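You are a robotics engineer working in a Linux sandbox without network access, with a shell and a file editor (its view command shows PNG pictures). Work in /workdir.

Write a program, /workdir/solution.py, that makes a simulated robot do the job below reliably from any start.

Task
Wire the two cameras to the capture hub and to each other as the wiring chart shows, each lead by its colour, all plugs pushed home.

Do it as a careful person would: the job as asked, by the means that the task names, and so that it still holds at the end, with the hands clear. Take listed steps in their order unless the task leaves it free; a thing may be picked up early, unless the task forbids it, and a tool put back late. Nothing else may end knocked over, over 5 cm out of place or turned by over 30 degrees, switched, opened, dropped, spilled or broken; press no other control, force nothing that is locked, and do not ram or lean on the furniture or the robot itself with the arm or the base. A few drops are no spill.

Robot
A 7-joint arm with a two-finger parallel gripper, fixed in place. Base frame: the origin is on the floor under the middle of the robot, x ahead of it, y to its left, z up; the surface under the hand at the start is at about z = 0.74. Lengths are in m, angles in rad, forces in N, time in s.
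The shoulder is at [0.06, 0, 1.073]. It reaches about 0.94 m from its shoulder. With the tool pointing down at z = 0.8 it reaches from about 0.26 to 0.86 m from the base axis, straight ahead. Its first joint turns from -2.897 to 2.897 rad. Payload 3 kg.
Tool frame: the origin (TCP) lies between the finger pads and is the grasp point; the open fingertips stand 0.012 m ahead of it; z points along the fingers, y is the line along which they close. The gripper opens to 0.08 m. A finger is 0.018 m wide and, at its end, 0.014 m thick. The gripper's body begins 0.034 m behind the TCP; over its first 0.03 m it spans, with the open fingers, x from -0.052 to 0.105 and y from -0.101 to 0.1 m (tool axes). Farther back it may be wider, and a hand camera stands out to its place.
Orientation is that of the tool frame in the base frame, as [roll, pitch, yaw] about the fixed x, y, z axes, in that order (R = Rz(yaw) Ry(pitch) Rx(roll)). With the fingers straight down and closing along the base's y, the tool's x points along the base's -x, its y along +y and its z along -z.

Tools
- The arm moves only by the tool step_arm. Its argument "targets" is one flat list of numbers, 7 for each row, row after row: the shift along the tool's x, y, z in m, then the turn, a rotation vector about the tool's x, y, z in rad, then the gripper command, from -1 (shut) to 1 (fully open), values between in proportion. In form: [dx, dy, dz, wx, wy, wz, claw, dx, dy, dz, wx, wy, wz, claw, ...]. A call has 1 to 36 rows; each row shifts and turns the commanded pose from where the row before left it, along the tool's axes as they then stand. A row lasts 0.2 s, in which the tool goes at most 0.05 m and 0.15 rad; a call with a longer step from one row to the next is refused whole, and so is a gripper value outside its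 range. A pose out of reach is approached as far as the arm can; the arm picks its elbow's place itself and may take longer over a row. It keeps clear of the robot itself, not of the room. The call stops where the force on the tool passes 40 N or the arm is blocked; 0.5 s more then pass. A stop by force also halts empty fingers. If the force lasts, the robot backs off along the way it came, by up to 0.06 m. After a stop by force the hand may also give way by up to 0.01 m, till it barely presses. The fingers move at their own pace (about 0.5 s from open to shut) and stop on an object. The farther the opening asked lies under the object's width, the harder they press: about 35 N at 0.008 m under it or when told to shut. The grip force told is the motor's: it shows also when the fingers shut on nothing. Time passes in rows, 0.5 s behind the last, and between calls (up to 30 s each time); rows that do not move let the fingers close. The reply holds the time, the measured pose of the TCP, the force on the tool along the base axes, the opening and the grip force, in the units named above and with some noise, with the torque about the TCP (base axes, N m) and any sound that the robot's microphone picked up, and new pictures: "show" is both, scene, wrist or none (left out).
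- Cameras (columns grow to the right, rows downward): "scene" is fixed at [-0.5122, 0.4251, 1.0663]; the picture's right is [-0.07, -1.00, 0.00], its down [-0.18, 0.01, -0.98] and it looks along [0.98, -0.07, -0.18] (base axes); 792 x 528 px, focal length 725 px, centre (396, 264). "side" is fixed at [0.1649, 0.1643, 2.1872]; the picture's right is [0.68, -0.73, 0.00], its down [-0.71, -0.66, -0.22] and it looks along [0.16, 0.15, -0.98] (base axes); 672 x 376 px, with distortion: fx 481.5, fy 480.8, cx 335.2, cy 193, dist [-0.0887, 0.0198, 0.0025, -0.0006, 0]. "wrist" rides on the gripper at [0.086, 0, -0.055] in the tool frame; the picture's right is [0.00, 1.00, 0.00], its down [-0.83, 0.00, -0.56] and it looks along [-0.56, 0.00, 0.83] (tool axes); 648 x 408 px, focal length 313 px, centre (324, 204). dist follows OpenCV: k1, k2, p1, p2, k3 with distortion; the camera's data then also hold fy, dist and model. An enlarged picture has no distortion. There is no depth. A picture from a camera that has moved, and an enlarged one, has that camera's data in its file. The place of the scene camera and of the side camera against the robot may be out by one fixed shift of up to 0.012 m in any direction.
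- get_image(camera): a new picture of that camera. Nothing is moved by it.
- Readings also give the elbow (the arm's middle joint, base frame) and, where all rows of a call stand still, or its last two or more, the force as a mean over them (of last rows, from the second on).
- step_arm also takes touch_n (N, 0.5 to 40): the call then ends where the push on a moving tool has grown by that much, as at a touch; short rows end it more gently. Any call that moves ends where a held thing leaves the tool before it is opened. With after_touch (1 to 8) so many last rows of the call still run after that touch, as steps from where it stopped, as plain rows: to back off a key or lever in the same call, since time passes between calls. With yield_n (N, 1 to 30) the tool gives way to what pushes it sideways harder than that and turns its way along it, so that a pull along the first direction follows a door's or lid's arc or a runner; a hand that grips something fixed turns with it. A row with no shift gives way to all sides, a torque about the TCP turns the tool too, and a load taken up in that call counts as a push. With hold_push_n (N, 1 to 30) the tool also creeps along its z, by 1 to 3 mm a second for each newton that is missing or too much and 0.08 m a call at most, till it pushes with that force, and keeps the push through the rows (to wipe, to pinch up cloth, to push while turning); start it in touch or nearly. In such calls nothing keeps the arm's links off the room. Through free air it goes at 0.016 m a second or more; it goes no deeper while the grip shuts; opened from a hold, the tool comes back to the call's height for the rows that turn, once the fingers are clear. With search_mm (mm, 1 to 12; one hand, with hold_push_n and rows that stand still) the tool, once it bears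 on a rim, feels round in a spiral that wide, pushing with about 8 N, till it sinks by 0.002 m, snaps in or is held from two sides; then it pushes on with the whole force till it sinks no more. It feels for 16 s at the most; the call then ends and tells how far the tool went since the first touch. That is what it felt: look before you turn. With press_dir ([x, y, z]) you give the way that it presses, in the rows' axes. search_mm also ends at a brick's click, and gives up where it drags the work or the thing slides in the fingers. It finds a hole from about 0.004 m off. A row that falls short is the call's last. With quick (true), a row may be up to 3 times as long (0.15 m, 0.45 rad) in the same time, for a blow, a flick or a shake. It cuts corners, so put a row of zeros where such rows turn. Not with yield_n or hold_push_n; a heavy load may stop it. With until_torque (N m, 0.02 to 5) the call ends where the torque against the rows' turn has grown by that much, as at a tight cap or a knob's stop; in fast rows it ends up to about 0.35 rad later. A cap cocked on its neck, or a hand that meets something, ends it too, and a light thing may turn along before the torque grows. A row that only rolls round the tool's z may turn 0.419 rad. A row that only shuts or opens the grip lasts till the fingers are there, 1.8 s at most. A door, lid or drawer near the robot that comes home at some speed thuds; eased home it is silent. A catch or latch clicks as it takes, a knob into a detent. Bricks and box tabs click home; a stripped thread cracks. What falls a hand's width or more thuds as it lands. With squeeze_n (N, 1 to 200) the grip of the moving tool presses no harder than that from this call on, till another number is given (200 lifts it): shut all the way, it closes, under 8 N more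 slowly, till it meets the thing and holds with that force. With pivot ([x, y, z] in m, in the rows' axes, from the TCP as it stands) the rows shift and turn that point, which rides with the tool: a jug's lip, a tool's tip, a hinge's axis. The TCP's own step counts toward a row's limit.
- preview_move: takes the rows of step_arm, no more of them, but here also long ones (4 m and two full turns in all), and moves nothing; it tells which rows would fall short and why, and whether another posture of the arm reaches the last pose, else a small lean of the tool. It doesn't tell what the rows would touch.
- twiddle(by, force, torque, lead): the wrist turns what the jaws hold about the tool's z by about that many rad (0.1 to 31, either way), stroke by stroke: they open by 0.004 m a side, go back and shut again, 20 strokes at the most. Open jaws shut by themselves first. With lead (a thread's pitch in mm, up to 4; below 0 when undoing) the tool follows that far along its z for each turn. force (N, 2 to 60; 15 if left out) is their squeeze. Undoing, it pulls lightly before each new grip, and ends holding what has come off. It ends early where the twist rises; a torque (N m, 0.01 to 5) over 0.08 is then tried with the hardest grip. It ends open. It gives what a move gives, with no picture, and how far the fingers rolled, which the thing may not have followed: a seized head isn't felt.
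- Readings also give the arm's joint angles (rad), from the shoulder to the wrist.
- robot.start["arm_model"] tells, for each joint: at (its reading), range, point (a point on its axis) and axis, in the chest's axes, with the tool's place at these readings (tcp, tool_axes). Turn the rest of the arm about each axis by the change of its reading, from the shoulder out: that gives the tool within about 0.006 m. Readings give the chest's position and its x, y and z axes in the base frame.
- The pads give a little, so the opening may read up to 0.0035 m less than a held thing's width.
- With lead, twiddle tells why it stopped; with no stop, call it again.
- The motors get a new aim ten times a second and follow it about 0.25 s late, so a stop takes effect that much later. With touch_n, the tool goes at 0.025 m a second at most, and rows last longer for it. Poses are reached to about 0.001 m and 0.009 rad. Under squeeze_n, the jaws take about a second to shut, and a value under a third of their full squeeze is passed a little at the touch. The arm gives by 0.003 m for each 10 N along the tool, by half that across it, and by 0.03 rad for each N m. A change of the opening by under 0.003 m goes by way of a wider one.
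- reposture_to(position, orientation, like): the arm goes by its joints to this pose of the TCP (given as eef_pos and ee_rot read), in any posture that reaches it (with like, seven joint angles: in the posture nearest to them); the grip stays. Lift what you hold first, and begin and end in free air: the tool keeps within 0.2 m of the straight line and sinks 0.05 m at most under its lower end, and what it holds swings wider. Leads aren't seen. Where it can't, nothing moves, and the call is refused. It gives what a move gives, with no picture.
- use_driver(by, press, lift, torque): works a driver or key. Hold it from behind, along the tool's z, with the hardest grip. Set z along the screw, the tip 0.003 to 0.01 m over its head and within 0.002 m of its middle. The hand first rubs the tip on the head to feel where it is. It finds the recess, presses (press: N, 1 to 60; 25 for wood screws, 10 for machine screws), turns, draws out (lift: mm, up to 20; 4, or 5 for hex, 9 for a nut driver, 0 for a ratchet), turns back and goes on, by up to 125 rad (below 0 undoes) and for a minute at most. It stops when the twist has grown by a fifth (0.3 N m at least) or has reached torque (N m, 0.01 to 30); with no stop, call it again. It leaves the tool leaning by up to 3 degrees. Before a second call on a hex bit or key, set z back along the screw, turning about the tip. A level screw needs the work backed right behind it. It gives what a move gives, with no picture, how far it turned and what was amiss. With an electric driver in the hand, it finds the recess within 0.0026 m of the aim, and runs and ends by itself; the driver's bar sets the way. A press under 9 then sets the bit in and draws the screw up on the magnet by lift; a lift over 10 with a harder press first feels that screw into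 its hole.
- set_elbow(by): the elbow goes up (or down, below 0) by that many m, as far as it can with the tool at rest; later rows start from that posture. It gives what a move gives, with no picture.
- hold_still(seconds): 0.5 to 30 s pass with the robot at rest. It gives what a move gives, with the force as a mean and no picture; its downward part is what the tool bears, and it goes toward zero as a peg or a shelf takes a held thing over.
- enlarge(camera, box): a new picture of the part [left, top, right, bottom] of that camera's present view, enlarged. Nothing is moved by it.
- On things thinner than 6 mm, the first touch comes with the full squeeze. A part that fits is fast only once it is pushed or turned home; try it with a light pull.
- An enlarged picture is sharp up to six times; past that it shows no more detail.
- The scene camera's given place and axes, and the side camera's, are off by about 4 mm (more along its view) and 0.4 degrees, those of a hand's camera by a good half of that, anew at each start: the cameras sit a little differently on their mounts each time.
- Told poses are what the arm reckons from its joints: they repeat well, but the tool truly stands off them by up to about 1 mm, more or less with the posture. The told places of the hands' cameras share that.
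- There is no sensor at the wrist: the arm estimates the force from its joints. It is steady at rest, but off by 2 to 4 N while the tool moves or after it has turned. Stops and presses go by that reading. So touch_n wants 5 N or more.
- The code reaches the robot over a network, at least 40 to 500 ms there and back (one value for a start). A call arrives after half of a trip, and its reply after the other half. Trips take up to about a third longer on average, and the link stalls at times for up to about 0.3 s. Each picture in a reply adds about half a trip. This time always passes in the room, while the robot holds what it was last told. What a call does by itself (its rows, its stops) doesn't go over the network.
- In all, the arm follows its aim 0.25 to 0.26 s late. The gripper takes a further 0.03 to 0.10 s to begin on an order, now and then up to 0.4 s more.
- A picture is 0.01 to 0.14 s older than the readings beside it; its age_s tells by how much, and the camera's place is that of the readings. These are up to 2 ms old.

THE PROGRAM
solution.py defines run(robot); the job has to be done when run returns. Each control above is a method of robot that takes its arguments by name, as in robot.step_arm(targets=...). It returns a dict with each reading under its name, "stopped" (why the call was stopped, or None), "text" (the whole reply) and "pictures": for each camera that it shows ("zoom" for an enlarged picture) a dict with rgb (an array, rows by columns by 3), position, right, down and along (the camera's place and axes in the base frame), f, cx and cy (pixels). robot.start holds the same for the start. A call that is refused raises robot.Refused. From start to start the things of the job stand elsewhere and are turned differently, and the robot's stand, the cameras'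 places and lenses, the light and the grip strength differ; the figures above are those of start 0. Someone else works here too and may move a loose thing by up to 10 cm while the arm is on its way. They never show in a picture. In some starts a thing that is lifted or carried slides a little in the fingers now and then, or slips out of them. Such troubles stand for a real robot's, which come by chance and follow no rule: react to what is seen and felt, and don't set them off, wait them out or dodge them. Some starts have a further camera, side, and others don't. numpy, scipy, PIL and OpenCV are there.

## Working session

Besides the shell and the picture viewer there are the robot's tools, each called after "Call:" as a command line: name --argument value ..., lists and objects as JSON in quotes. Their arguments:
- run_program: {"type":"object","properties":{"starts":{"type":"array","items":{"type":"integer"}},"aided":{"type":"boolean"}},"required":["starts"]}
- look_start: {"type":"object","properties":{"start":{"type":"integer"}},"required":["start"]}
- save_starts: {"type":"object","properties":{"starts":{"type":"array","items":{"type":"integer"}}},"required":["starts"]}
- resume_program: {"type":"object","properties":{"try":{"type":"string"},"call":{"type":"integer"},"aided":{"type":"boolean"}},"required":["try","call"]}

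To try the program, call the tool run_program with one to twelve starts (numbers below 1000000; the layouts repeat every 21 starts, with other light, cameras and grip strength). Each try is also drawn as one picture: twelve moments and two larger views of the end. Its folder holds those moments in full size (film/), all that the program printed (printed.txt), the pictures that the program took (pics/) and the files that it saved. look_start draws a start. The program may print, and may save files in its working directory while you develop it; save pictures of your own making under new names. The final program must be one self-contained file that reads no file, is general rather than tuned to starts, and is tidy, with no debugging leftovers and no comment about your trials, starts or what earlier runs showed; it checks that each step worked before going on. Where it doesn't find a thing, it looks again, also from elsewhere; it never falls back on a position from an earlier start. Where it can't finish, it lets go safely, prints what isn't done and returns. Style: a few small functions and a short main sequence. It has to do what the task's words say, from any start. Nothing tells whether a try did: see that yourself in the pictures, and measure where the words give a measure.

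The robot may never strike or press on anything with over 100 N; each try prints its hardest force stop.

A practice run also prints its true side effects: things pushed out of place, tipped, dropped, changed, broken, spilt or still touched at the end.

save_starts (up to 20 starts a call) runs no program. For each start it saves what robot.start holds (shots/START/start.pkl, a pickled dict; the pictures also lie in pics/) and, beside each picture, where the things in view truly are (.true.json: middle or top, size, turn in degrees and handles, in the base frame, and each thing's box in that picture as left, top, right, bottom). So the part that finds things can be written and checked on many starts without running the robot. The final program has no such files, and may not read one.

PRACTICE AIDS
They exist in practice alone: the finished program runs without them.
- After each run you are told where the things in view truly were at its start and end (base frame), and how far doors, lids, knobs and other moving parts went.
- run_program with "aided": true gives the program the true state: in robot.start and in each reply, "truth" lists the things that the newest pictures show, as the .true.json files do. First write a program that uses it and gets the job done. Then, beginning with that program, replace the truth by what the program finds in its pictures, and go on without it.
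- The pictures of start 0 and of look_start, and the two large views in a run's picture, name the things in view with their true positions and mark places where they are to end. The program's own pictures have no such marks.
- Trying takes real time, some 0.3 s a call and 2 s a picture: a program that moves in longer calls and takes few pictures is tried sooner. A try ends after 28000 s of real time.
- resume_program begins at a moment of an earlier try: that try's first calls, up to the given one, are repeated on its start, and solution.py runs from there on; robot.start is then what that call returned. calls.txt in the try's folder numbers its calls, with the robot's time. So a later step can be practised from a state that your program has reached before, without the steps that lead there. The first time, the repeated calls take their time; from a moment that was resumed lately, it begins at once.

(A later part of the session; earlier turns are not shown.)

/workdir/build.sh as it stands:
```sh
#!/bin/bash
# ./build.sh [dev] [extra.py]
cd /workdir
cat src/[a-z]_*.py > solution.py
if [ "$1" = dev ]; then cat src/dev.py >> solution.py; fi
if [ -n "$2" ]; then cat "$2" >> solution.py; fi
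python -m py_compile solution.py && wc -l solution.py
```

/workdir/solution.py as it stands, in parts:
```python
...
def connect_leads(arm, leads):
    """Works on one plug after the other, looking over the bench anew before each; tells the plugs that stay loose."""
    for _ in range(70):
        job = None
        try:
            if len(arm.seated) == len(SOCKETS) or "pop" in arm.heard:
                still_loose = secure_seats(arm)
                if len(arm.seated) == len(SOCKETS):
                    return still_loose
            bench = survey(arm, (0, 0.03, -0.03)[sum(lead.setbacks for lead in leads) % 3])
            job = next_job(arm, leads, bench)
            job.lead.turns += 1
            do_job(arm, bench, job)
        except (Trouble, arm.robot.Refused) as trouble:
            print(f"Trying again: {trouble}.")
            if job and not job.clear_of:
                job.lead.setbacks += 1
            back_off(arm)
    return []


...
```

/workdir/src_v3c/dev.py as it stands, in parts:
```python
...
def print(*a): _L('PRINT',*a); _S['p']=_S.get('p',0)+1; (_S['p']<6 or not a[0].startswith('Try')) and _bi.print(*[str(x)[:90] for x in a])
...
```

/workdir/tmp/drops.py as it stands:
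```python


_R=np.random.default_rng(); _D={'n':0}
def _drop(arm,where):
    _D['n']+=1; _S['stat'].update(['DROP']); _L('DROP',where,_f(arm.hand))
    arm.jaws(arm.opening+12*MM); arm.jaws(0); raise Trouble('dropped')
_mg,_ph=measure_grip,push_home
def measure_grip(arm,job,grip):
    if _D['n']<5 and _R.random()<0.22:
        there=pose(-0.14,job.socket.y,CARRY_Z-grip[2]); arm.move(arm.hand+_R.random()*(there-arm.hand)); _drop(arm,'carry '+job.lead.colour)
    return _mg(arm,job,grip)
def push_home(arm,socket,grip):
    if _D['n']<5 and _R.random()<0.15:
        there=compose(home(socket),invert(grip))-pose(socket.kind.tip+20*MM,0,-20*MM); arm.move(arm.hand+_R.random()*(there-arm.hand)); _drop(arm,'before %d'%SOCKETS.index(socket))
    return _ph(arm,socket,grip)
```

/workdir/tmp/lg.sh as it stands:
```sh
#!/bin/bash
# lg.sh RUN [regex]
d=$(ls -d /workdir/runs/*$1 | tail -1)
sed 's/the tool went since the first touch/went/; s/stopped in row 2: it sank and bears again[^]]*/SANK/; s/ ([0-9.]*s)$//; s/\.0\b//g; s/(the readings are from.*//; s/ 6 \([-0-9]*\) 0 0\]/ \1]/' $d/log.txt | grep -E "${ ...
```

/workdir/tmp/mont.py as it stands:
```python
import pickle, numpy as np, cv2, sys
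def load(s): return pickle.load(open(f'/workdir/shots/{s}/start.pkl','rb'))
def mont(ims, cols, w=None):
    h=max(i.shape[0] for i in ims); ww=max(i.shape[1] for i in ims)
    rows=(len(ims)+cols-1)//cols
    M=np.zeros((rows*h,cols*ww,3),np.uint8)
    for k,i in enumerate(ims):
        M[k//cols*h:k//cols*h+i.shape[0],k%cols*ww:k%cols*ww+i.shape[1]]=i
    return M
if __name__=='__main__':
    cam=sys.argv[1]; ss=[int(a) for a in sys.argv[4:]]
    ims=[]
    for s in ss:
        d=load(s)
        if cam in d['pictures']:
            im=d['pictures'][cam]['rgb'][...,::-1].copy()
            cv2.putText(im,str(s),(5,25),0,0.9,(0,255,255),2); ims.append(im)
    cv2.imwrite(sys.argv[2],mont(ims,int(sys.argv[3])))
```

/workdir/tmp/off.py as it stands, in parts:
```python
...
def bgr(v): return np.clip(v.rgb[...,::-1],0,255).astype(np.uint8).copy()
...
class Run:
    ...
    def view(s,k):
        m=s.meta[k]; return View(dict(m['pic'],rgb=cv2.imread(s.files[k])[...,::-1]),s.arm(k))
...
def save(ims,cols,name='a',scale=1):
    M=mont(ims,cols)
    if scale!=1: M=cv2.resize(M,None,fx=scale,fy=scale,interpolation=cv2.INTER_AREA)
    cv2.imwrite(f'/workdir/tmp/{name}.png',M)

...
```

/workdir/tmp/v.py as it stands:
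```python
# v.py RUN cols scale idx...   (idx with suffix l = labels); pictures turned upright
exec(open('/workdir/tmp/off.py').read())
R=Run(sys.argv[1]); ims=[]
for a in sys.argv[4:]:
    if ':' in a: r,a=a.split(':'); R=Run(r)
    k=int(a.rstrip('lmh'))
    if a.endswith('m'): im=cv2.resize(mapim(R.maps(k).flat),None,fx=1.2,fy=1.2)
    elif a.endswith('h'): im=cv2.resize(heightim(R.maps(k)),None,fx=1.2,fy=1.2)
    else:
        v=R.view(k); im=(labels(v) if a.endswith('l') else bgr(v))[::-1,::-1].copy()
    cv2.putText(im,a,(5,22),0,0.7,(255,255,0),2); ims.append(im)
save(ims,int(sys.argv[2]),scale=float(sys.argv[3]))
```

```bash
cd /workdir && tmp/lg.sh 025_start130 'green|freest|TROUBLE|step|measure_plug|plan_shift' | grep -v find_plugs | grep -B4 -A9 -m1 TROUBLE | cut -c1-170; tmp/lg.sh 025_start130 'green|freest|TROUBLE|step|measure_plug|plan_shift' | grep -v find_plugs | grep -A14 -m2 TROUBLE | tail -6 | cut -c1-170
python - <<'EOF'
import glob,json,numpy as np
for s in range(21):
    T={}
    for f in glob.glob(f'shots/{s}/pics/*.true.json'):
        d=json.load(open(f)); d=d['things'] if isinstance(d,dict) else d
        for t in d: T[t['name']]=t
    hub=[t for n,t in T.items() if 'hub' in n]
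    if not hub: print(s,list(T)); continue
    c=np.array((hub[0].get('centre') or hub[0].get('top'))[:2])-0.0535*np.array([.7071,.7071])
    out=[]
    for n,t in T.items():
        if any(w in n for w in('plug','lead','hub','camera','chart')): continue
        p=np.array((t.get('centre') or t.get('top'))[:2])-c
        f,l=(p[0]+p[1])*707,(p[1]-p[0])*707
        if abs(l)<800 and -400<f<300: out.append('%s (%.0f,%.0f) %s'%(n,f,l,np.round(np.array(t['size'])*1000)))
    print(s,'; '.join(out))
EOF
```

```text
 238.1 c159 v58 next_job >>> green [-98 -260 6 0] -> 5 
 245.9 c165 v61 measure_plug [-100.7 -259.6 6.3 -2.5 1.2 -0.4] q 0.93 
 245.9 c165 v61 freest [-103.7 -259.5 17.3 -2.5 -0] cost 0.7 crowd 0.3
 250.7 c167 v61    step [-102.5 -260 23.9 -2.7 -0.3 -0.5] w 28.1 F [-3.5  0.6  0.3] ['stopped in row 10: the force on the tool changed by as much as was asked; the comman
 250.7 c167 v61 close_on TROUBLE something keeps the fingers off the green plug
 250.7 c167 v61 PRINT Trying again: something keeps the fingers off the green plug.
 262.7 c178 v66 next_job >>> green [-102 -258 6 0] -> 5 
 271.9 c184 v69 measure_plug [-100.3 -259.4 6.1 -2.7 1 -2.1] q 0.92 
 271.9 c184 v69 freest [-103.3 -259.2 14.6 -2.7 -0] cost 0 crowd 0.4
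 276.6 c186 v69    step [-102.3 -259.8 23.9 -2.7 -0.1 -0.2] w 28.1 F [-1.1 -0.2  4.3] ['stopped in row 10: the force on the tool changed by as much as was asked; the comm
 276.6 c186 v69 close_on TROUBLE something keeps the fingers off the green plug
 276.6 c186 v69 PRINT Trying again: something keeps the fingers off the green plug.
 288.8 c197 v74 next_job >>> green [-102 -258 6 0] -> 5 
 298.3 c203 v77 measure_plug [-100.4 -259.4 6.1 -2.9 0.9 0.1] q 0.90 
 357.5 c241 v89    step [-15 -21.7 57.6 -0.1 0.8 -0.3] w 17.4 F [-2.8 -0.4 -1.4] ['went: [0.0052, 0.0056, 0.0001]', 'heard: snap', 'SANK]
 371.7 c253 v94 next_job >>> green [-160 -186 6 -60] -> 8 
 380.5 c259 v97 measure_plug [-160.6 -186.1 6.3 -59.2 2 -1.1] q 0.91 
 380.5 c259 v97 freest [-162.2 -183.6 14.9 -59.2 -0] cost 0.7 crowd 0.7
 400.1 c268 v98    step [-17 -180 58.7 -0.1 -0.1 -0.2] w 17.4 F [-0.5  3.   0.9] ['went: [0.0052, 0.0058, 0.0005]', 'heard: snap', 'SANK]
 421.5 c286 v106 measure_plug [-109.5 123.3 6.4 -28.7 2.2 5.4] q 0.83 
0 ['red lead', 'red plug', 'blue lead', 'blue plug', 'yellow lead', 'yellow plug', 'green lead', 'green plug', 'black lead', 'black plug']
1 ['red lead', 'red plug', 'blue lead', 'blue plug', 'yellow lead', 'yellow plug', 'green lead', 'green plug', 'black lead', 'black plug']
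2 ['red lead', 'red plug', 'blue lead', 'blue plug', 'yellow lead', 'yellow plug', 'green lead', 'green plug', 'black lead', 'black plug']
3 ['red lead', 'red plug', 'blue lead', 'blue plug', 'yellow lead', 'yellow plug', 'green lead', 'green plug', 'black lead', 'black plug']
4 ['red lead', 'red plug', 'blue lead', 'blue plug', 'yellow lead', 'yellow plug', 'green lead', 'green plug', 'black lead', 'black plug']
5 ['red lead', 'red plug', 'blue lead', 'blue plug', 'yellow lead', 'yellow plug', 'green lead', 'green plug', 'black lead', 'black plug']
6 ['red lead', 'red plug', 'blue lead', 'blue plug', 'yellow lead', 'yellow plug', 'green lead', 'green plug', 'black lead', 'black plug']
7 ['red lead', 'red plug', 'blue lead', 'blue plug', 'yellow lead', 'yellow plug', 'green lead', 'green plug', 'black lead', 'black plug']
8 ['red lead', 'red plug', 'blue lead', 'blue plug', 'yellow lead', 'yellow plug', 'green lead', 'green plug', 'black lead', 'black plug']
9 ['red lead', 'red plug', 'blue lead', 'blue plug', 'yellow lead', 'yellow plug', 'green lead', 'green plug', 'black lead', 'black plug']
10 ['red lead', 'red plug', 'blue lead', 'blue plug', 'yellow lead', 'yellow plug', 'green lead', 'green plug', 'black lead', 'black plug']
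11 ['red lead', 'red plug', 'blue lead', 'blue plug', 'yellow lead', 'yellow plug', 'green lead', 'green plug', 'black lead', 'black plug']
12 ['red lead', 'red plug', 'blue lead', 'blue plug', 'yellow lead', 'yellow plug', 'green lead', 'green plug', 'black lead', 'black plug']
13 ['red lead', 'red plug', 'blue lead', 'blue plug', 'yellow lead', 'yellow plug', 'green lead', 'green plug', 'black lead', 'black plug']
14 ['red lead', 'red plug', 'blue lead', 'blue plug', 'yellow lead', 'yellow plug', 'green lead', 'green plug', 'black lead', 'black plug']
15 ['red lead', 'red plug', 'blue lead', 'blue plug', 'yellow lead', 'yellow plug', 'green lead', 'green plug', 'black lead', 'black plug']
16 ['red lead', 'red plug', 'blue lead', 'blue plug', 'yellow lead', 'yellow plug', 'green lead', 'green plug', 'black lead', 'black plug']
17 ['red lead', 'red plug', 'blue lead', 'blue plug', 'yellow lead', 'yellow plug', 'green lead', 'green plug', 'black lead', 'black plug']
18 ['red lead', 'red plug', 'blue lead', 'blue plug', 'yellow lead', 'yellow plug', 'green lead', 'green plug', 'black lead', 'black plug']
19 ['red lead', 'red plug', 'blue lead', 'blue plug', 'yellow lead', 'yellow plug', 'green lead', 'green plug', 'black lead', 'black plug']
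20 ['red lead', 'red plug', 'blue lead', 'blue plug', 'yellow lead', 'yellow plug', 'green lead', 'green plug', 'black lead', 'black plug']
```

```bash
cd /workdir && python tmp/v.py 025_start130 3 0.75 58 59 60 && python - <<'EOF'
import glob,json,collections
C=collections.Counter()
for f in glob.glob('shots/*/pics/*.true.json'):
    d=json.load(open(f)); d=d['things'] if isinstance(d,dict) else d
    for t in d: C[t['name']]+=1
print(C)
EOF
ls runs/025_start139/film | head -20
```

```text
Counter({'red plug': 240, 'blue plug': 240, 'yellow plug': 240, 'green plug': 240, 'black plug': 240, 'red lead': 120, 'blue lead': 120, 'yellow lead': 120, 'green lead': 120, 'black lead': 120})
00_0s.png
01_41s.png
02_66s.png
03_104s.png
04_156s.png
05_198s.png
06_279s.png
07_350s.png
08_494s.png
09_677s.png
10_754s.png
11_840s.png
```

View /workdir/tmp/a.png

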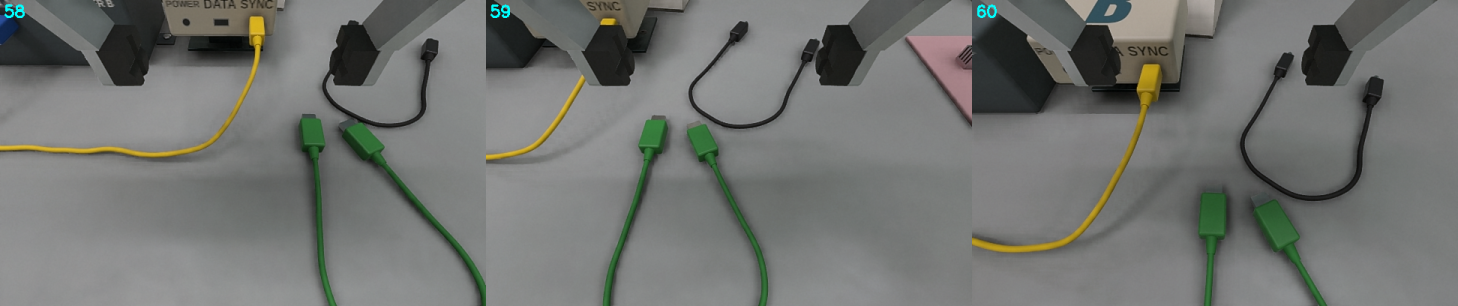

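View /workdir/runs/025_start139/film.png

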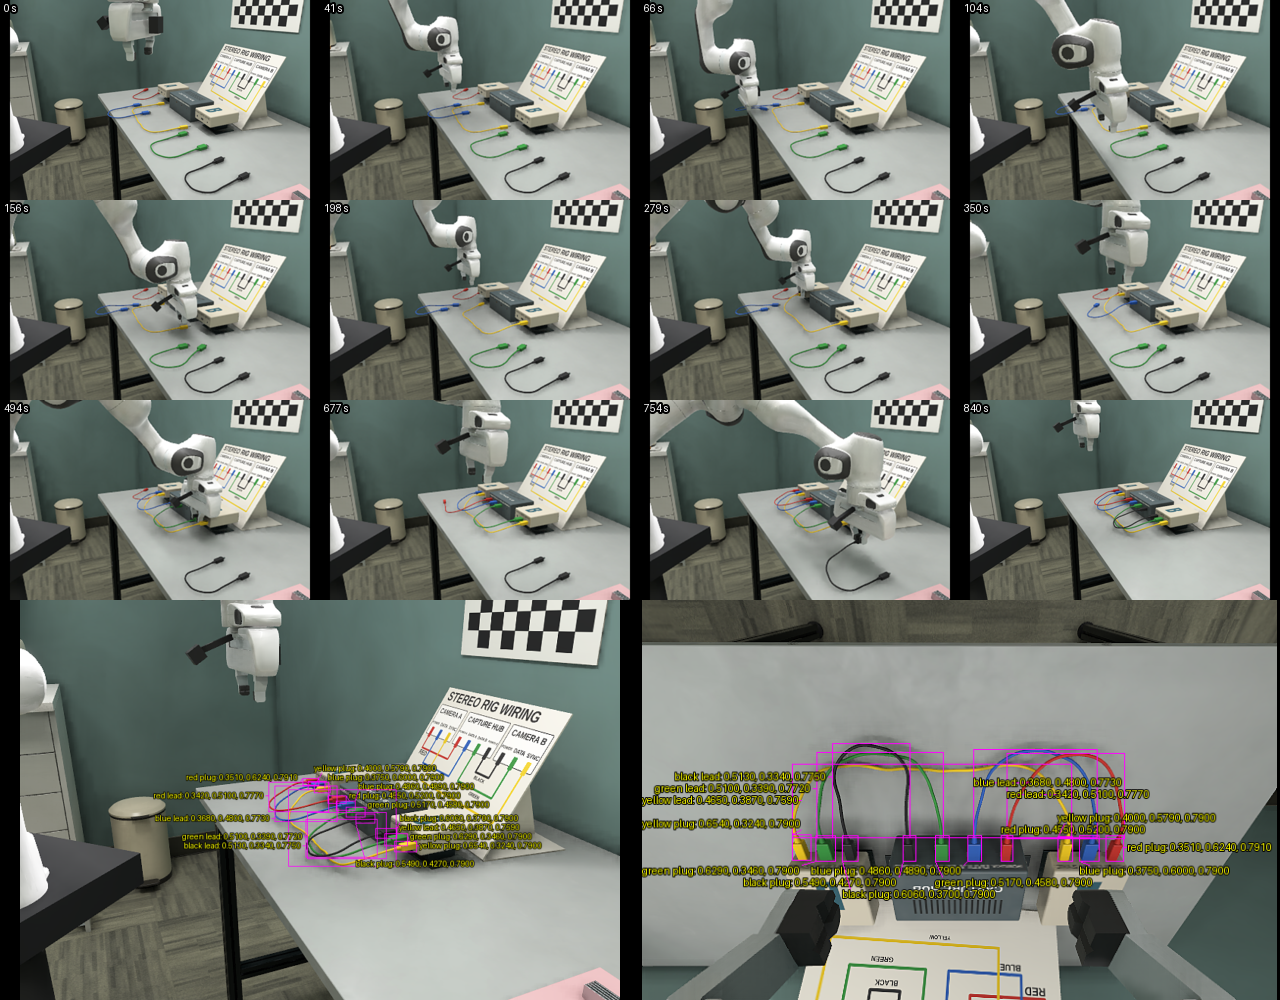

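```bash
cd /workdir && ./build.sh dev tmp/drops.py && sed -i 's/for _ in range(70):/for _ in range(45):/' solution.py
```

```text
1143 solution.py
```

Call:
run_program --starts '[142,143,144,145,146,147,149,150]' --aided true

```text
start 142: the program ran to its end; ended at 918 s after 600 calls; force stops 0; side effects: none; picture: runs/026_start142/film.png
truly, at the start (base frame, m): red lead middle [0.101, 0.636, 0.744]; red plug middle [0.138, 0.733, 0.746], turned -48.0 degrees; red plug middle [0.2, 0.664, 0.746], turned -47.0 degrees; blue lead middle [0.186, 0.618, 0.743]; blue plug middle [0.187, 0.728, 0.746], turned -31.0 degrees; blue plug middle [0.282, 0.672, 0.746], turned -31.0 degrees; yellow lead middle [0.373, 0.448, 0.743]; yellow plug middle [0.31, 0.616, 0.746], turned -30.0 degrees; yellow plug middle [0.55, 0.48, 0.746], turned -30.0 degrees; green lead middle [0.583, 0.27, 0.743]; green plug middle [0.551, 0.375, 0.746], turned -13.0 degrees; green plug middle [0.658, 0.35, 0.746], turned -13.0 degrees; black lead middle [0.727, 0.265, 0.743]; black plug middle [0.783, 0.352, 0.746], turned -60.0 degrees; black plug middle [0.83, 0.272, 0.746], turned -60.0 degrees
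truly, at the end (base frame, m): red lead middle [0.312, 0.629, 0.772]; red plug middle [0.316, 0.73, 0.79], turned 135.0 degrees; red plug middle [0.42, 0.626, 0.79], turned -45.0 degrees; blue lead middle [0.322, 0.612, 0.768]; blue plug middle [0.339, 0.707, 0.79], turned -45.0 degrees; blue plug middle [0.45, 0.595, 0.79], turned -48.0 degrees; yellow lead middle [0.433, 0.492, 0.757]; yellow plug middle [0.364, 0.685, 0.79], turned -43.0 degrees; yellow plug middle [0.619, 0.43, 0.79], turned -45.0 degrees; green lead middle [0.476, 0.444, 0.773]; green plug middle [0.482, 0.564, 0.79], turned -45.0 degrees; green plug middle [0.594, 0.452, 0.79], turned -44.0 degrees; black lead middle [0.478, 0.44, 0.775]; black plug middle [0.513, 0.533, 0.79], turned -45.0 degrees; black plug middle [0.57, 0.476, 0.79], turned -45.0 degrees
Trying again: dropped.
Trying again: dropped.
Trying again: dropped.
All ten plugs are home.
{'shift': 6, 'push_True': 11, 'DROP': 3, 'again': 2}

start 143: the program ran to its end; ended at 545 s after 369 calls; force stops 0; side effects: none; picture: runs/026_start143/film.png
truly, at the start (base frame, m): red lead middle [0.201, 0.55, 0.743]; red plug middle [0.21, 0.653, 0.746], turned -31.0 degrees; red plug middle [0.289, 0.605, 0.746], turned -31.0 degrees; blue lead middle [0.256, 0.671, 0.749]; blue plug middle [0.326, 0.752, 0.746], turned -68.0 degrees; blue plug middle [0.367, 0.65, 0.746], turned -68.0 degrees; yellow lead middle [0.403, 0.332, 0.742]; yellow plug middle [0.349, 0.504, 0.746], turned -33.0 degrees; yellow plug middle [0.581, 0.355, 0.746], turned -33.0 degrees; green lead middle [0.729, 0.214, 0.743]; green plug middle [0.722, 0.323, 0.746], turned -26.0 degrees; green plug middle [0.821, 0.275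, 0.746], turned -26.0 degrees; black lead middle [0.676, 0.047, 0.743]; black plug middle [0.654, 0.147, 0.746], turned -14.0 degrees; black plug middle [0.743, 0.125, 0.746], turned -14.0 degrees
truly, at the end (base frame, m): red lead middle [0.377, 0.545, 0.777]; red plug middle [0.386, 0.66, 0.79], turned -45.0 degrees; red plug middle [0.49, 0.556, 0.79], turned -45.0 degrees; blue lead middle [0.399, 0.519, 0.777]; blue plug middle [0.41, 0.636, 0.79], turned -44.0 degrees; blue plug middle [0.521, 0.524, 0.79], turned -46.0 degrees; yellow lead middle [0.501, 0.423, 0.759]; yellow plug middle [0.435, 0.614, 0.79], turned -44.0 degrees; yellow plug middle [0.689, 0.36, 0.79], turned -44.0 degrees; green lead middle [0.546, 0.374, 0.774]; green plug middle [0.553, 0.493, 0.79], turned -45.0 degrees; green plug middle [0.665, 0.381, 0.79], turned -44.0 degrees; black lead middle [0.548, 0.37, 0.776]; black plug middle [0.584, 0.462, 0.79], turned -45.0 degrees; black plug middle [0.641, 0.405, 0.791], turned -45.0 degrees
Trying again: dropped.
Trying again: dropped.
All ten plugs are home.
{'DROP': 2, 'push_True': 10, 'shift': 1}

start 144: the program ran to its end; ended at 728 s after 477 calls; force stops 0; side effects: none; picture: runs/026_start144/film.png
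truly, at the start (base frame, m): red lead middle [-0.029, 0.568, 0.74]; red plug middle [0.033, 0.65, 0.746], turned -63.0 degrees; red plug middle [0.075, 0.568, 0.746], turned -63.0 degrees; blue lead middle [0.139, 0.662, 0.743]; blue plug middle [0.196, 0.756, 0.746], turned -61.0 degrees; blue plug middle [0.249, 0.66, 0.746], turned -61.0 degrees; yellow lead middle [0.305, 0.313, 0.743]; yellow plug middle [0.25, 0.484, 0.746], turned -32.0 degrees; yellow plug middle [0.483, 0.336, 0.746], turned -32.0 degrees; green lead middle [0.555, 0.188, 0.743]; green plug middle [0.54, 0.28, 0.746], turned -10.0 degrees; green plug middle [0.648, 0.261, 0.746], turned -10.0 degrees; black lead middle [0.531, 0.033, 0.742]; black plug middle [0.549, 0.134, 0.746], turned -36.0 degrees; black plug middle [0.623, 0.079, 0.746], turned -36.0 degrees
truly, at the end (base frame, m): red lead middle [0.272, 0.51, 0.775]; red plug middle [0.281, 0.624, 0.79], turned -45.0 degrees; red plug middle [0.384, 0.52, 0.79], turned -45.0 degrees; blue lead middle [0.34, 0.507, 0.825]; blue plug middle [0.303, 0.601, 0.79], turned -47.0 degrees; blue plug middle [0.415, 0.489, 0.79], turned -46.0 degrees; yellow lead middle [0.394, 0.387, 0.76]; yellow plug middle [0.329, 0.579, 0.79], turned -43.0 degrees; yellow plug middle [0.583, 0.324, 0.79], turned -45.0 degrees; green lead middle [0.432, 0.354, 0.77]; green plug middle [0.447, 0.458, 0.789], turned -45.0 degrees; green plug middle [0.558, 0.346, 0.79], turned -45.0 degrees; black lead middle [0.441, 0.335, 0.774]; black plug middle [0.478, 0.427, 0.79], turned -45.0 degrees; black plug middle [0.535, 0.37, 0.79], turned -45.0 degrees
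Trying again: dropped.
Trying again: dropped.
Trying again: dropped.
Trying again: dropped.
All ten plugs are home.
{'shift': 3, 'push_True': 10, 'DROP': 4}

start 145: the program ran to its end; ended at 773 s after 489 calls; force stops 0; side effects: none; picture: runs/026_start145/film.png
truly, at the start (base frame, m): red lead middle [0.069, 0.477, 0.741]; red plug middle [0.104, 0.574, 0.746], turned -47.0 degrees; red plug middle [0.169, 0.506, 0.746], turned -46.0 degrees; blue lead middle [0.185, 0.553, 0.743]; blue plug middle [0.232, 0.668, 0.746], turned -70.0 degrees; blue plug middle [0.268, 0.564, 0.746], turned -71.0 degrees; yellow lead middle [0.284, 0.325, 0.743]; yellow plug middle [0.361, 0.491, 0.746], turned -74.0 degrees; yellow plug middle [0.428, 0.222, 0.746], turned -74.0 degrees; green lead middle [0.413, 0.203, 0.743]; green plug middle [0.423, 0.312, 0.746], turned -35.0 degrees; green plug middle [0.513, 0.248, 0.746], turned -35.0 degrees; black lead middle [0.635, 0.153, 0.743]; black plug middle [0.7, 0.233, 0.746], turned -65.0 degrees; black plug middle [0.738, 0.15, 0.746], turned -65.0 degrees
truly, at the end (base frame, m): red lead middle [0.308, 0.476, 0.773]; red plug middle [0.316, 0.589, 0.79], turned -45.0 degrees; red plug middle [0.42, 0.485, 0.79], turned -45.0 degrees; blue lead middle [0.354, 0.436, 0.767]; blue plug middle [0.339, 0.565, 0.79], turned -44.0 degrees; blue plug middle [0.451, 0.454, 0.79], turned -45.0 degrees; yellow lead middle [0.429, 0.35, 0.761]; yellow plug middle [0.364, 0.543, 0.79], turned -44.0 degrees; yellow plug middle [0.619, 0.289, 0.79], turned -45.0 degrees; green lead middle [0.475, 0.304, 0.772]; green plug middle [0.482, 0.422, 0.79], turned -45.0 degrees; green plug middle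 [0.594, 0.31, 0.79], turned -45.0 degrees; black lead middle [0.477, 0.299, 0.774]; black plug middle [0.513, 0.392, 0.79], turned -45.0 degrees; black plug middle [0.57, 0.334, 0.79], turned -45.0 degrees
Trying again: dropped.
All ten plugs are home.
{'shift': 6, 'push_True': 10, 'DROP': 1}

start 146: the program ran to its end; ended at 1035 s after 697 calls; force stops 0; side effects: none; picture: runs/026_start146/film.png
truly, at the start (base frame, m): red lead middle [0.076, 0.522, 0.743]; red plug middle [0.103, 0.622, 0.746], turned -41.0 degrees; red plug middle [0.172, 0.561, 0.746], turned -41.0 degrees; blue lead middle [0.221, 0.413, 0.745]; blue plug middle [0.252, 0.518, 0.746], turned -47.0 degrees; blue plug middle [0.329, 0.438, 0.746], turned -47.0 degrees; yellow lead middle [0.242, 0.475, 0.743]; yellow plug middle [0.251, 0.654, 0.746], turned -53.0 degrees; yellow plug middle [0.416, 0.434, 0.746], turned -53.0 degrees; green lead middle [0.502, 0.256, 0.743]; green plug middle [0.549, 0.355, 0.746], turned -56.0 degrees; green plug middle [0.611, 0.264, 0.746], turned -56.0 degrees; black lead middle [0.646, 0.083, 0.743]; black plug middle [0.68, 0.18, 0.746], turned -46.0 degrees; black plug middle [0.744, 0.114, 0.746], turned -46.0 degrees
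truly, at the end (base frame, m): red lead middle [0.272, 0.51, 0.776]; red plug middle [0.28, 0.624, 0.79], turned -45.0 degrees; red plug middle [0.384, 0.52, 0.79], turned -45.0 degrees; blue lead middle [0.296, 0.482, 0.773]; blue plug middle [0.304, 0.6, 0.79], turned -43.0 degrees; blue plug middle [0.415, 0.489, 0.79], turned -45.0 degrees; yellow lead middle [0.396, 0.387, 0.757]; yellow plug middle [0.329, 0.579, 0.79], turned -43.0 degrees; yellow plug middle [0.583, 0.324, 0.79], turned -44.0 degrees; green lead middle [0.439, 0.34, 0.773]; green plug middle [0.446, 0.458, 0.79], turned -45.0 degrees; green plug middle [0.558, 0.346, 0.79], turned -44.0 degrees; black lead middle [0.442, 0.334, 0.776]; black plug middle [0.478, 0.427, 0.79], turned -45.0 degrees; black plug middle [0.535, 0.369, 0.79], turned -45.0 degrees
Trying again: dropped.
Trying again: dropped.
Trying again: dropped.
Trying again: dropped.
Trying again: dropped.
All ten plugs are home.
{'shift': 9, 'DROP': 5, 'push_True': 10}

start 147: the program ran to its end; ended at 787 s after 541 calls; force stops 0; side effects: none; picture: runs/026_start147/film.png
truly, at the start (base frame, m): red lead middle [0.238, 0.6, 0.743]; red plug middle [0.223, 0.702, 0.746], turned -18.0 degrees; red plug middle [0.311, 0.674, 0.746], turned -18.0 degrees; blue lead middle [0.212, 0.508, 0.744]; blue plug middle [0.238, 0.613, 0.746], turned -44.0 degrees; blue plug middle [0.319, 0.538, 0.746], turned -46.0 degrees; yellow lead middle [0.309, 0.4, 0.743]; yellow plug middle [0.306, 0.579, 0.746], turned -50.0 degrees; yellow plug middle [0.486, 0.37, 0.746], turned -49.0 degrees; green lead middle [0.456, 0.157, 0.743]; green plug middle [0.512, 0.251, 0.746], turned -61.0 degrees;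 green plug middle [0.565, 0.155, 0.746], turned -61.0 degrees; black lead middle [0.74, 0.068, 0.743]; black plug middle [0.707, 0.166, 0.746], turned -8.0 degrees; black plug middle [0.798, 0.153, 0.746], turned -8.0 degrees
truly, at the end (base frame, m): red lead middle [0.306, 0.475, 0.777]; red plug middle [0.316, 0.589, 0.79], turned -45.0 degrees; red plug middle [0.42, 0.485, 0.79], turned -45.0 degrees; blue lead middle [0.333, 0.446, 0.77]; blue plug middle [0.339, 0.565, 0.79], turned -43.0 degrees; blue plug middle [0.451, 0.454, 0.79], turned -45.0 degrees; yellow lead middle [0.428, 0.355, 0.759]; yellow plug middle [0.364, 0.543, 0.79], turned -44.0 degrees; yellow plug middle [0.619, 0.289, 0.79], turned -45.0 degrees; green lead middle [0.475, 0.304, 0.773]; green plug middle [0.482, 0.422, 0.79], turned -45.0 degrees; green plug middle [0.594, 0.31, 0.79], turned -44.0 degrees; black lead middle [0.477, 0.299, 0.775]; black plug middle [0.513, 0.392, 0.79], turned -45.0 degrees; black plug middle [0.57, 0.334, 0.79], turned -45.0 degrees
Trying again: dropped.
Trying again: dropped.
Trying again: dropped.
All ten plugs are home.
{'shift': 6, 'DROP': 3, 'push_True': 10}

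start 149: the program ran to its end; ended at 1005 s after 579 calls; force stops 0; side effects: none; picture: runs/026_start149/film.png
truly, at the start (base frame, m): red lead middle [-0.023, 0.637, 0.741]; red plug middle [0.021, 0.73, 0.746], turned -51.0 degrees; red plug middle [0.078, 0.658, 0.746], turned -51.0 degrees; blue lead middle [0.229, 0.593, 0.743]; blue plug middle [0.252, 0.701, 0.746], turned -42.0 degrees; blue plug middle [0.334, 0.627, 0.746], turned -42.0 degrees; yellow lead middle [0.323, 0.409, 0.743]; yellow plug middle [0.273, 0.582, 0.746], turned -34.0 degrees; yellow plug middle [0.501, 0.427, 0.746], turned -34.0 degrees; green lead middle [0.387, 0.272, 0.743]; green plug middle [0.401, 0.38, 0.746], turned -37.0 degrees; green plug middle [0.488, 0.313, 0.746], turned -37.0 degrees; black lead middle [0.68, 0.25, 0.743]; black plug middle [0.663, 0.351, 0.746], turned -17.0 degrees; black plug middle [0.751, 0.325, 0.746], turned -17.0 degrees
truly, at the end (base frame, m): red lead middle [0.272, 0.581, 0.777]; red plug middle [0.28, 0.695, 0.791], turned -45.0 degrees; red plug middle [0.384, 0.591, 0.79], turned -45.0 degrees; blue lead middle [0.296, 0.553, 0.774]; blue plug middle [0.304, 0.671, 0.79], turned -44.0 degrees; blue plug middle [0.415, 0.56, 0.79], turned -45.0 degrees; yellow lead middle [0.393, 0.46, 0.758]; yellow plug middle [0.329, 0.65, 0.789], turned -45.0 degrees; yellow plug middle [0.583, 0.395, 0.79], turned -44.0 degrees; green lead middle [0.439, 0.41, 0.774]; green plug middle [0.447, 0.528, 0.79], turned -45.0 degrees; green plug middle [0.558, 0.416, 0.79], turned -44.0 degrees; black lead middle [0.442, 0.405, 0.777]; black plug middle [0.478, 0.497, 0.791], turned -45.0 degrees; black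 plug middle [0.535, 0.44, 0.791], turned -45.0 degrees
Trying again: dropped.
Trying again: dropped.
Trying again: dropped.
Trying again: dropped.
Trying again: dropped.
All ten plugs are home.
{'shift': 5, 'DROP': 5, 'push_True': 10, 'again': 1}

start 150: the program ran to its end; ended at 862 s after 564 calls; force stops 0; side effects: none; picture: runs/026_start150/film.png
truly, at the start (base frame, m): red lead middle [0.148, 0.631, 0.742]; red plug middle [0.12, 0.73, 0.746], turned -10.0 degrees; red plug middle [0.21, 0.714, 0.746], turned -10.0 degrees; blue lead middle [0.287, 0.67, 0.743]; blue plug middle [0.307, 0.778, 0.746], turned -40.0 degrees; blue plug middle [0.391, 0.707, 0.746], turned -40.0 degrees; yellow lead middle [0.39, 0.457, 0.743]; yellow plug middle [0.389, 0.637, 0.746], turned -50.0 degrees; yellow plug middle [0.567, 0.426, 0.746], turned -50.0 degrees; green lead middle [0.635, 0.348, 0.743]; green plug middle [0.656, 0.455, 0.746], turned -41.0 degrees; green plug middle [0.739, 0.383, 0.746], turned -41.0 degrees; black lead middle [0.715, 0.127, 0.743]; black plug middle [0.682, 0.224, 0.746], turned -8.0 degrees; black plug middle [0.773, 0.212, 0.746], turned -8.0 degrees
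truly, at the end (base frame, m): red lead middle [0.378, 0.616, 0.776]; red plug middle [0.386, 0.73, 0.791], turned -45.0 degrees; red plug middle [0.491, 0.626, 0.79], turned -45.0 degrees; blue lead middle [0.405, 0.586, 0.771]; blue plug middle [0.41, 0.706, 0.79], turned -43.0 degrees; blue plug middle [0.521, 0.595, 0.79], turned -45.0 degrees; yellow lead middle [0.5, 0.494, 0.757]; yellow plug middle [0.435, 0.685, 0.79], turned -44.0 degrees; yellow plug middle [0.689, 0.43, 0.79], turned -44.0 degrees; green lead middle [0.547, 0.444, 0.773]; green plug middle [0.553, 0.564, 0.79], turned -45.0 degrees; green plug middle [0.665, 0.452, 0.79], turned -43.0 degrees; black lead middle [0.548, 0.441, 0.775]; black plug middle [0.584, 0.533, 0.79], turned -45.0 degrees; black plug middle [0.641, 0.476, 0.79], turned -45.0 degrees
Trying again: dropped.
Trying again: dropped.
Trying again: dropped.
Trying again: dropped.
Trying again: dropped.
All ten plugs are home.
{'shift': 5, 'DROP': 5, 'push_True': 10}
```

```bash
cd /workdir && ./build.sh && python - <<'EOF'
exec(open('/workdir/tmp/off.py').read())
ims=[]
for n in ('026_start142','026_start144'):
    R=Run(n); k=len(R.meta)
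    for j in range(k-3,k): ims.append(bgr(R.view(j))[::-1,::-1].copy())
save(ims,3,scale=0.75)
EOF
tmp/lg.sh 026_start142 'DROP|push_home|loose_seats|pop|press_again|next_job' | tail -32 | cut -c1-120; tmp/lg.sh 026_start142 'seat ' | tail -16 | grep -E 'blue|red'; tmp/lg.sh 026_start144 'seat ' | tail -16 | grep -E 'blue|green'
```

```text
1047 solution.py
 263.4 c176 v64 push_home True off [0.7 0.2 -0.1 0.2 1.3]
 277 c188 v69 next_job >>> green [-100 -258 6 24] -> 5 
 302.7 c203 v73 push_home True off [0.7 0.2 0.6 -0.1 1.1]
 318.5 c215 v78 next_job >>> green [-154 -158 6 -48] -> 8 
 347.9 c230 v82 push_home True off [1.5 0.4 0.8 -0.2 1.2]
 362.2 c242 v87 next_job >>> red [-202 238 6 -24] -> 3 
 387.8 c257 v91 push_home True off [0.8 0.3 0.1 0.1 1.9]
 403.1 c269 v96 next_job >>> red [-182 208 6 72] -> 0 
 428.1 c282 v100 DROP before 0 [-77.6 212.2 82.4 -0.6 -3.2 0.2]
 444.5 c296 v105 next_job >>> red [-36 170 6 0] -> 0 
 475.9 c315 v111    step [-120.5 236.2 109.6 16.7 -0.4 0.2] w 13.9 F [ 1.  -0.4 -1.5] ['heard: pop']
 481.1 c321 v114 loose_seats [2, 3, 4, 5, 8, 9] loose [4]
 500.9 c328 v114 press_again 4
 506.8 c334 v117 loose_seats [2, 3, 4, 5, 8, 9] loose []
 518.1 c344 v122 next_job >>> blue [-44 164 6 0] -> 1 
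 557.2 c373 v133 next_job >>> blue [-80 204 6 24] -> 1 
 577.8 c384 v136 DROP carry blue [-121.3 188 82.2 8.1 -6 -0]
 594.7 c398 v141 next_job >>> blue [-66 172 6 12] -> 1 
 621.8 c413 v145 push_home True off [0.2 0.6 0.9 -0.2 1.6]
 636.1 c425 v150 next_job >>> red [-108 238 6 48] -> 0 
 657.5 c436 v153 DROP carry red [-133.8 217.1 84.2 12.1 -6.4 -0.2]
 673.7 c450 v158 next_job >>> red [-56 172 6 0] -> 0 
 717.3 c479 v169 next_job >>> red [-38 194 6 -12] -> 0 
 760.1 c508 v180 next_job >>> red [-124 248 6 144] -> 0 
 794.7 c523 v184 push_home True off [-0.7 0.3 0.6 0.3 1.1]
 808.1 c535 v189 next_job >>> black [48 -384 6 -12] -> 6 
 835.4 c550 v193 push_home True off [0.4 0.3 0.5 -0.3 1.2]
 849.2 c562 v198 next_job >>> black [-186 -194 6 -72] -> 7 
 878.4 c577 v202 push_home True off [0.8 0.4 -0.1 -0.1 1.6]
 887.4 c585 v205 loose_seats [0, 1, 2, 3, 4, 5, 6, 7, 8, 9] loose [1]
 907.4 c592 v205 press_again 1
 913 c598 v208 loose_seats [0, 1, 2, 3, 4, 5, 6, 7, 8, 9] loose []
 913 c598 v208 best_fit seat blue y22 [0.2 0.2 0 -3.5 -0.1 -0.1] q 0.94
 913 c598 v208 best_fit seat red y66 [0.5 0.2 0 -0.2 -0.1 0] q 0.94
 913 c598 v208 best_fit seat red y66 [-0 0.1 0 -0.2 0.2 0.4] q 0.59
 913 c598 v208 best_fit seat blue y180 [0.7 0.3 -0 -0.6 0.3 -0] q 0.94
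 913 c598 v208 best_fit seat red y213 [0.2 0.2 0 0 -0.1 -0.2] q 0.95
 913 c598 v208 best_fit seat red y213 [0.1 0.2 -0 -0.2 -0.3 -0.1] q 0.63
 722.7 c475 v164 best_fit seat blue y22 [0.1 0.2 0 -1.1 -0.4 -0.1] q 0.94
 722.7 c475 v164 best_fit seat blue y180 [-0.2 0.2 -0 -2.3 0 -0.1] q 0.94
 722.7 c475 v164 best_fit seat green y-22 [-0.3 -0.2 0 -0 -1.1 -0.2] q 0.94
 722.7 c475 v164 best_fit seat green y-180 [0.2 -0.1 -0 0.4 -0.3 -0] q 0.95
```

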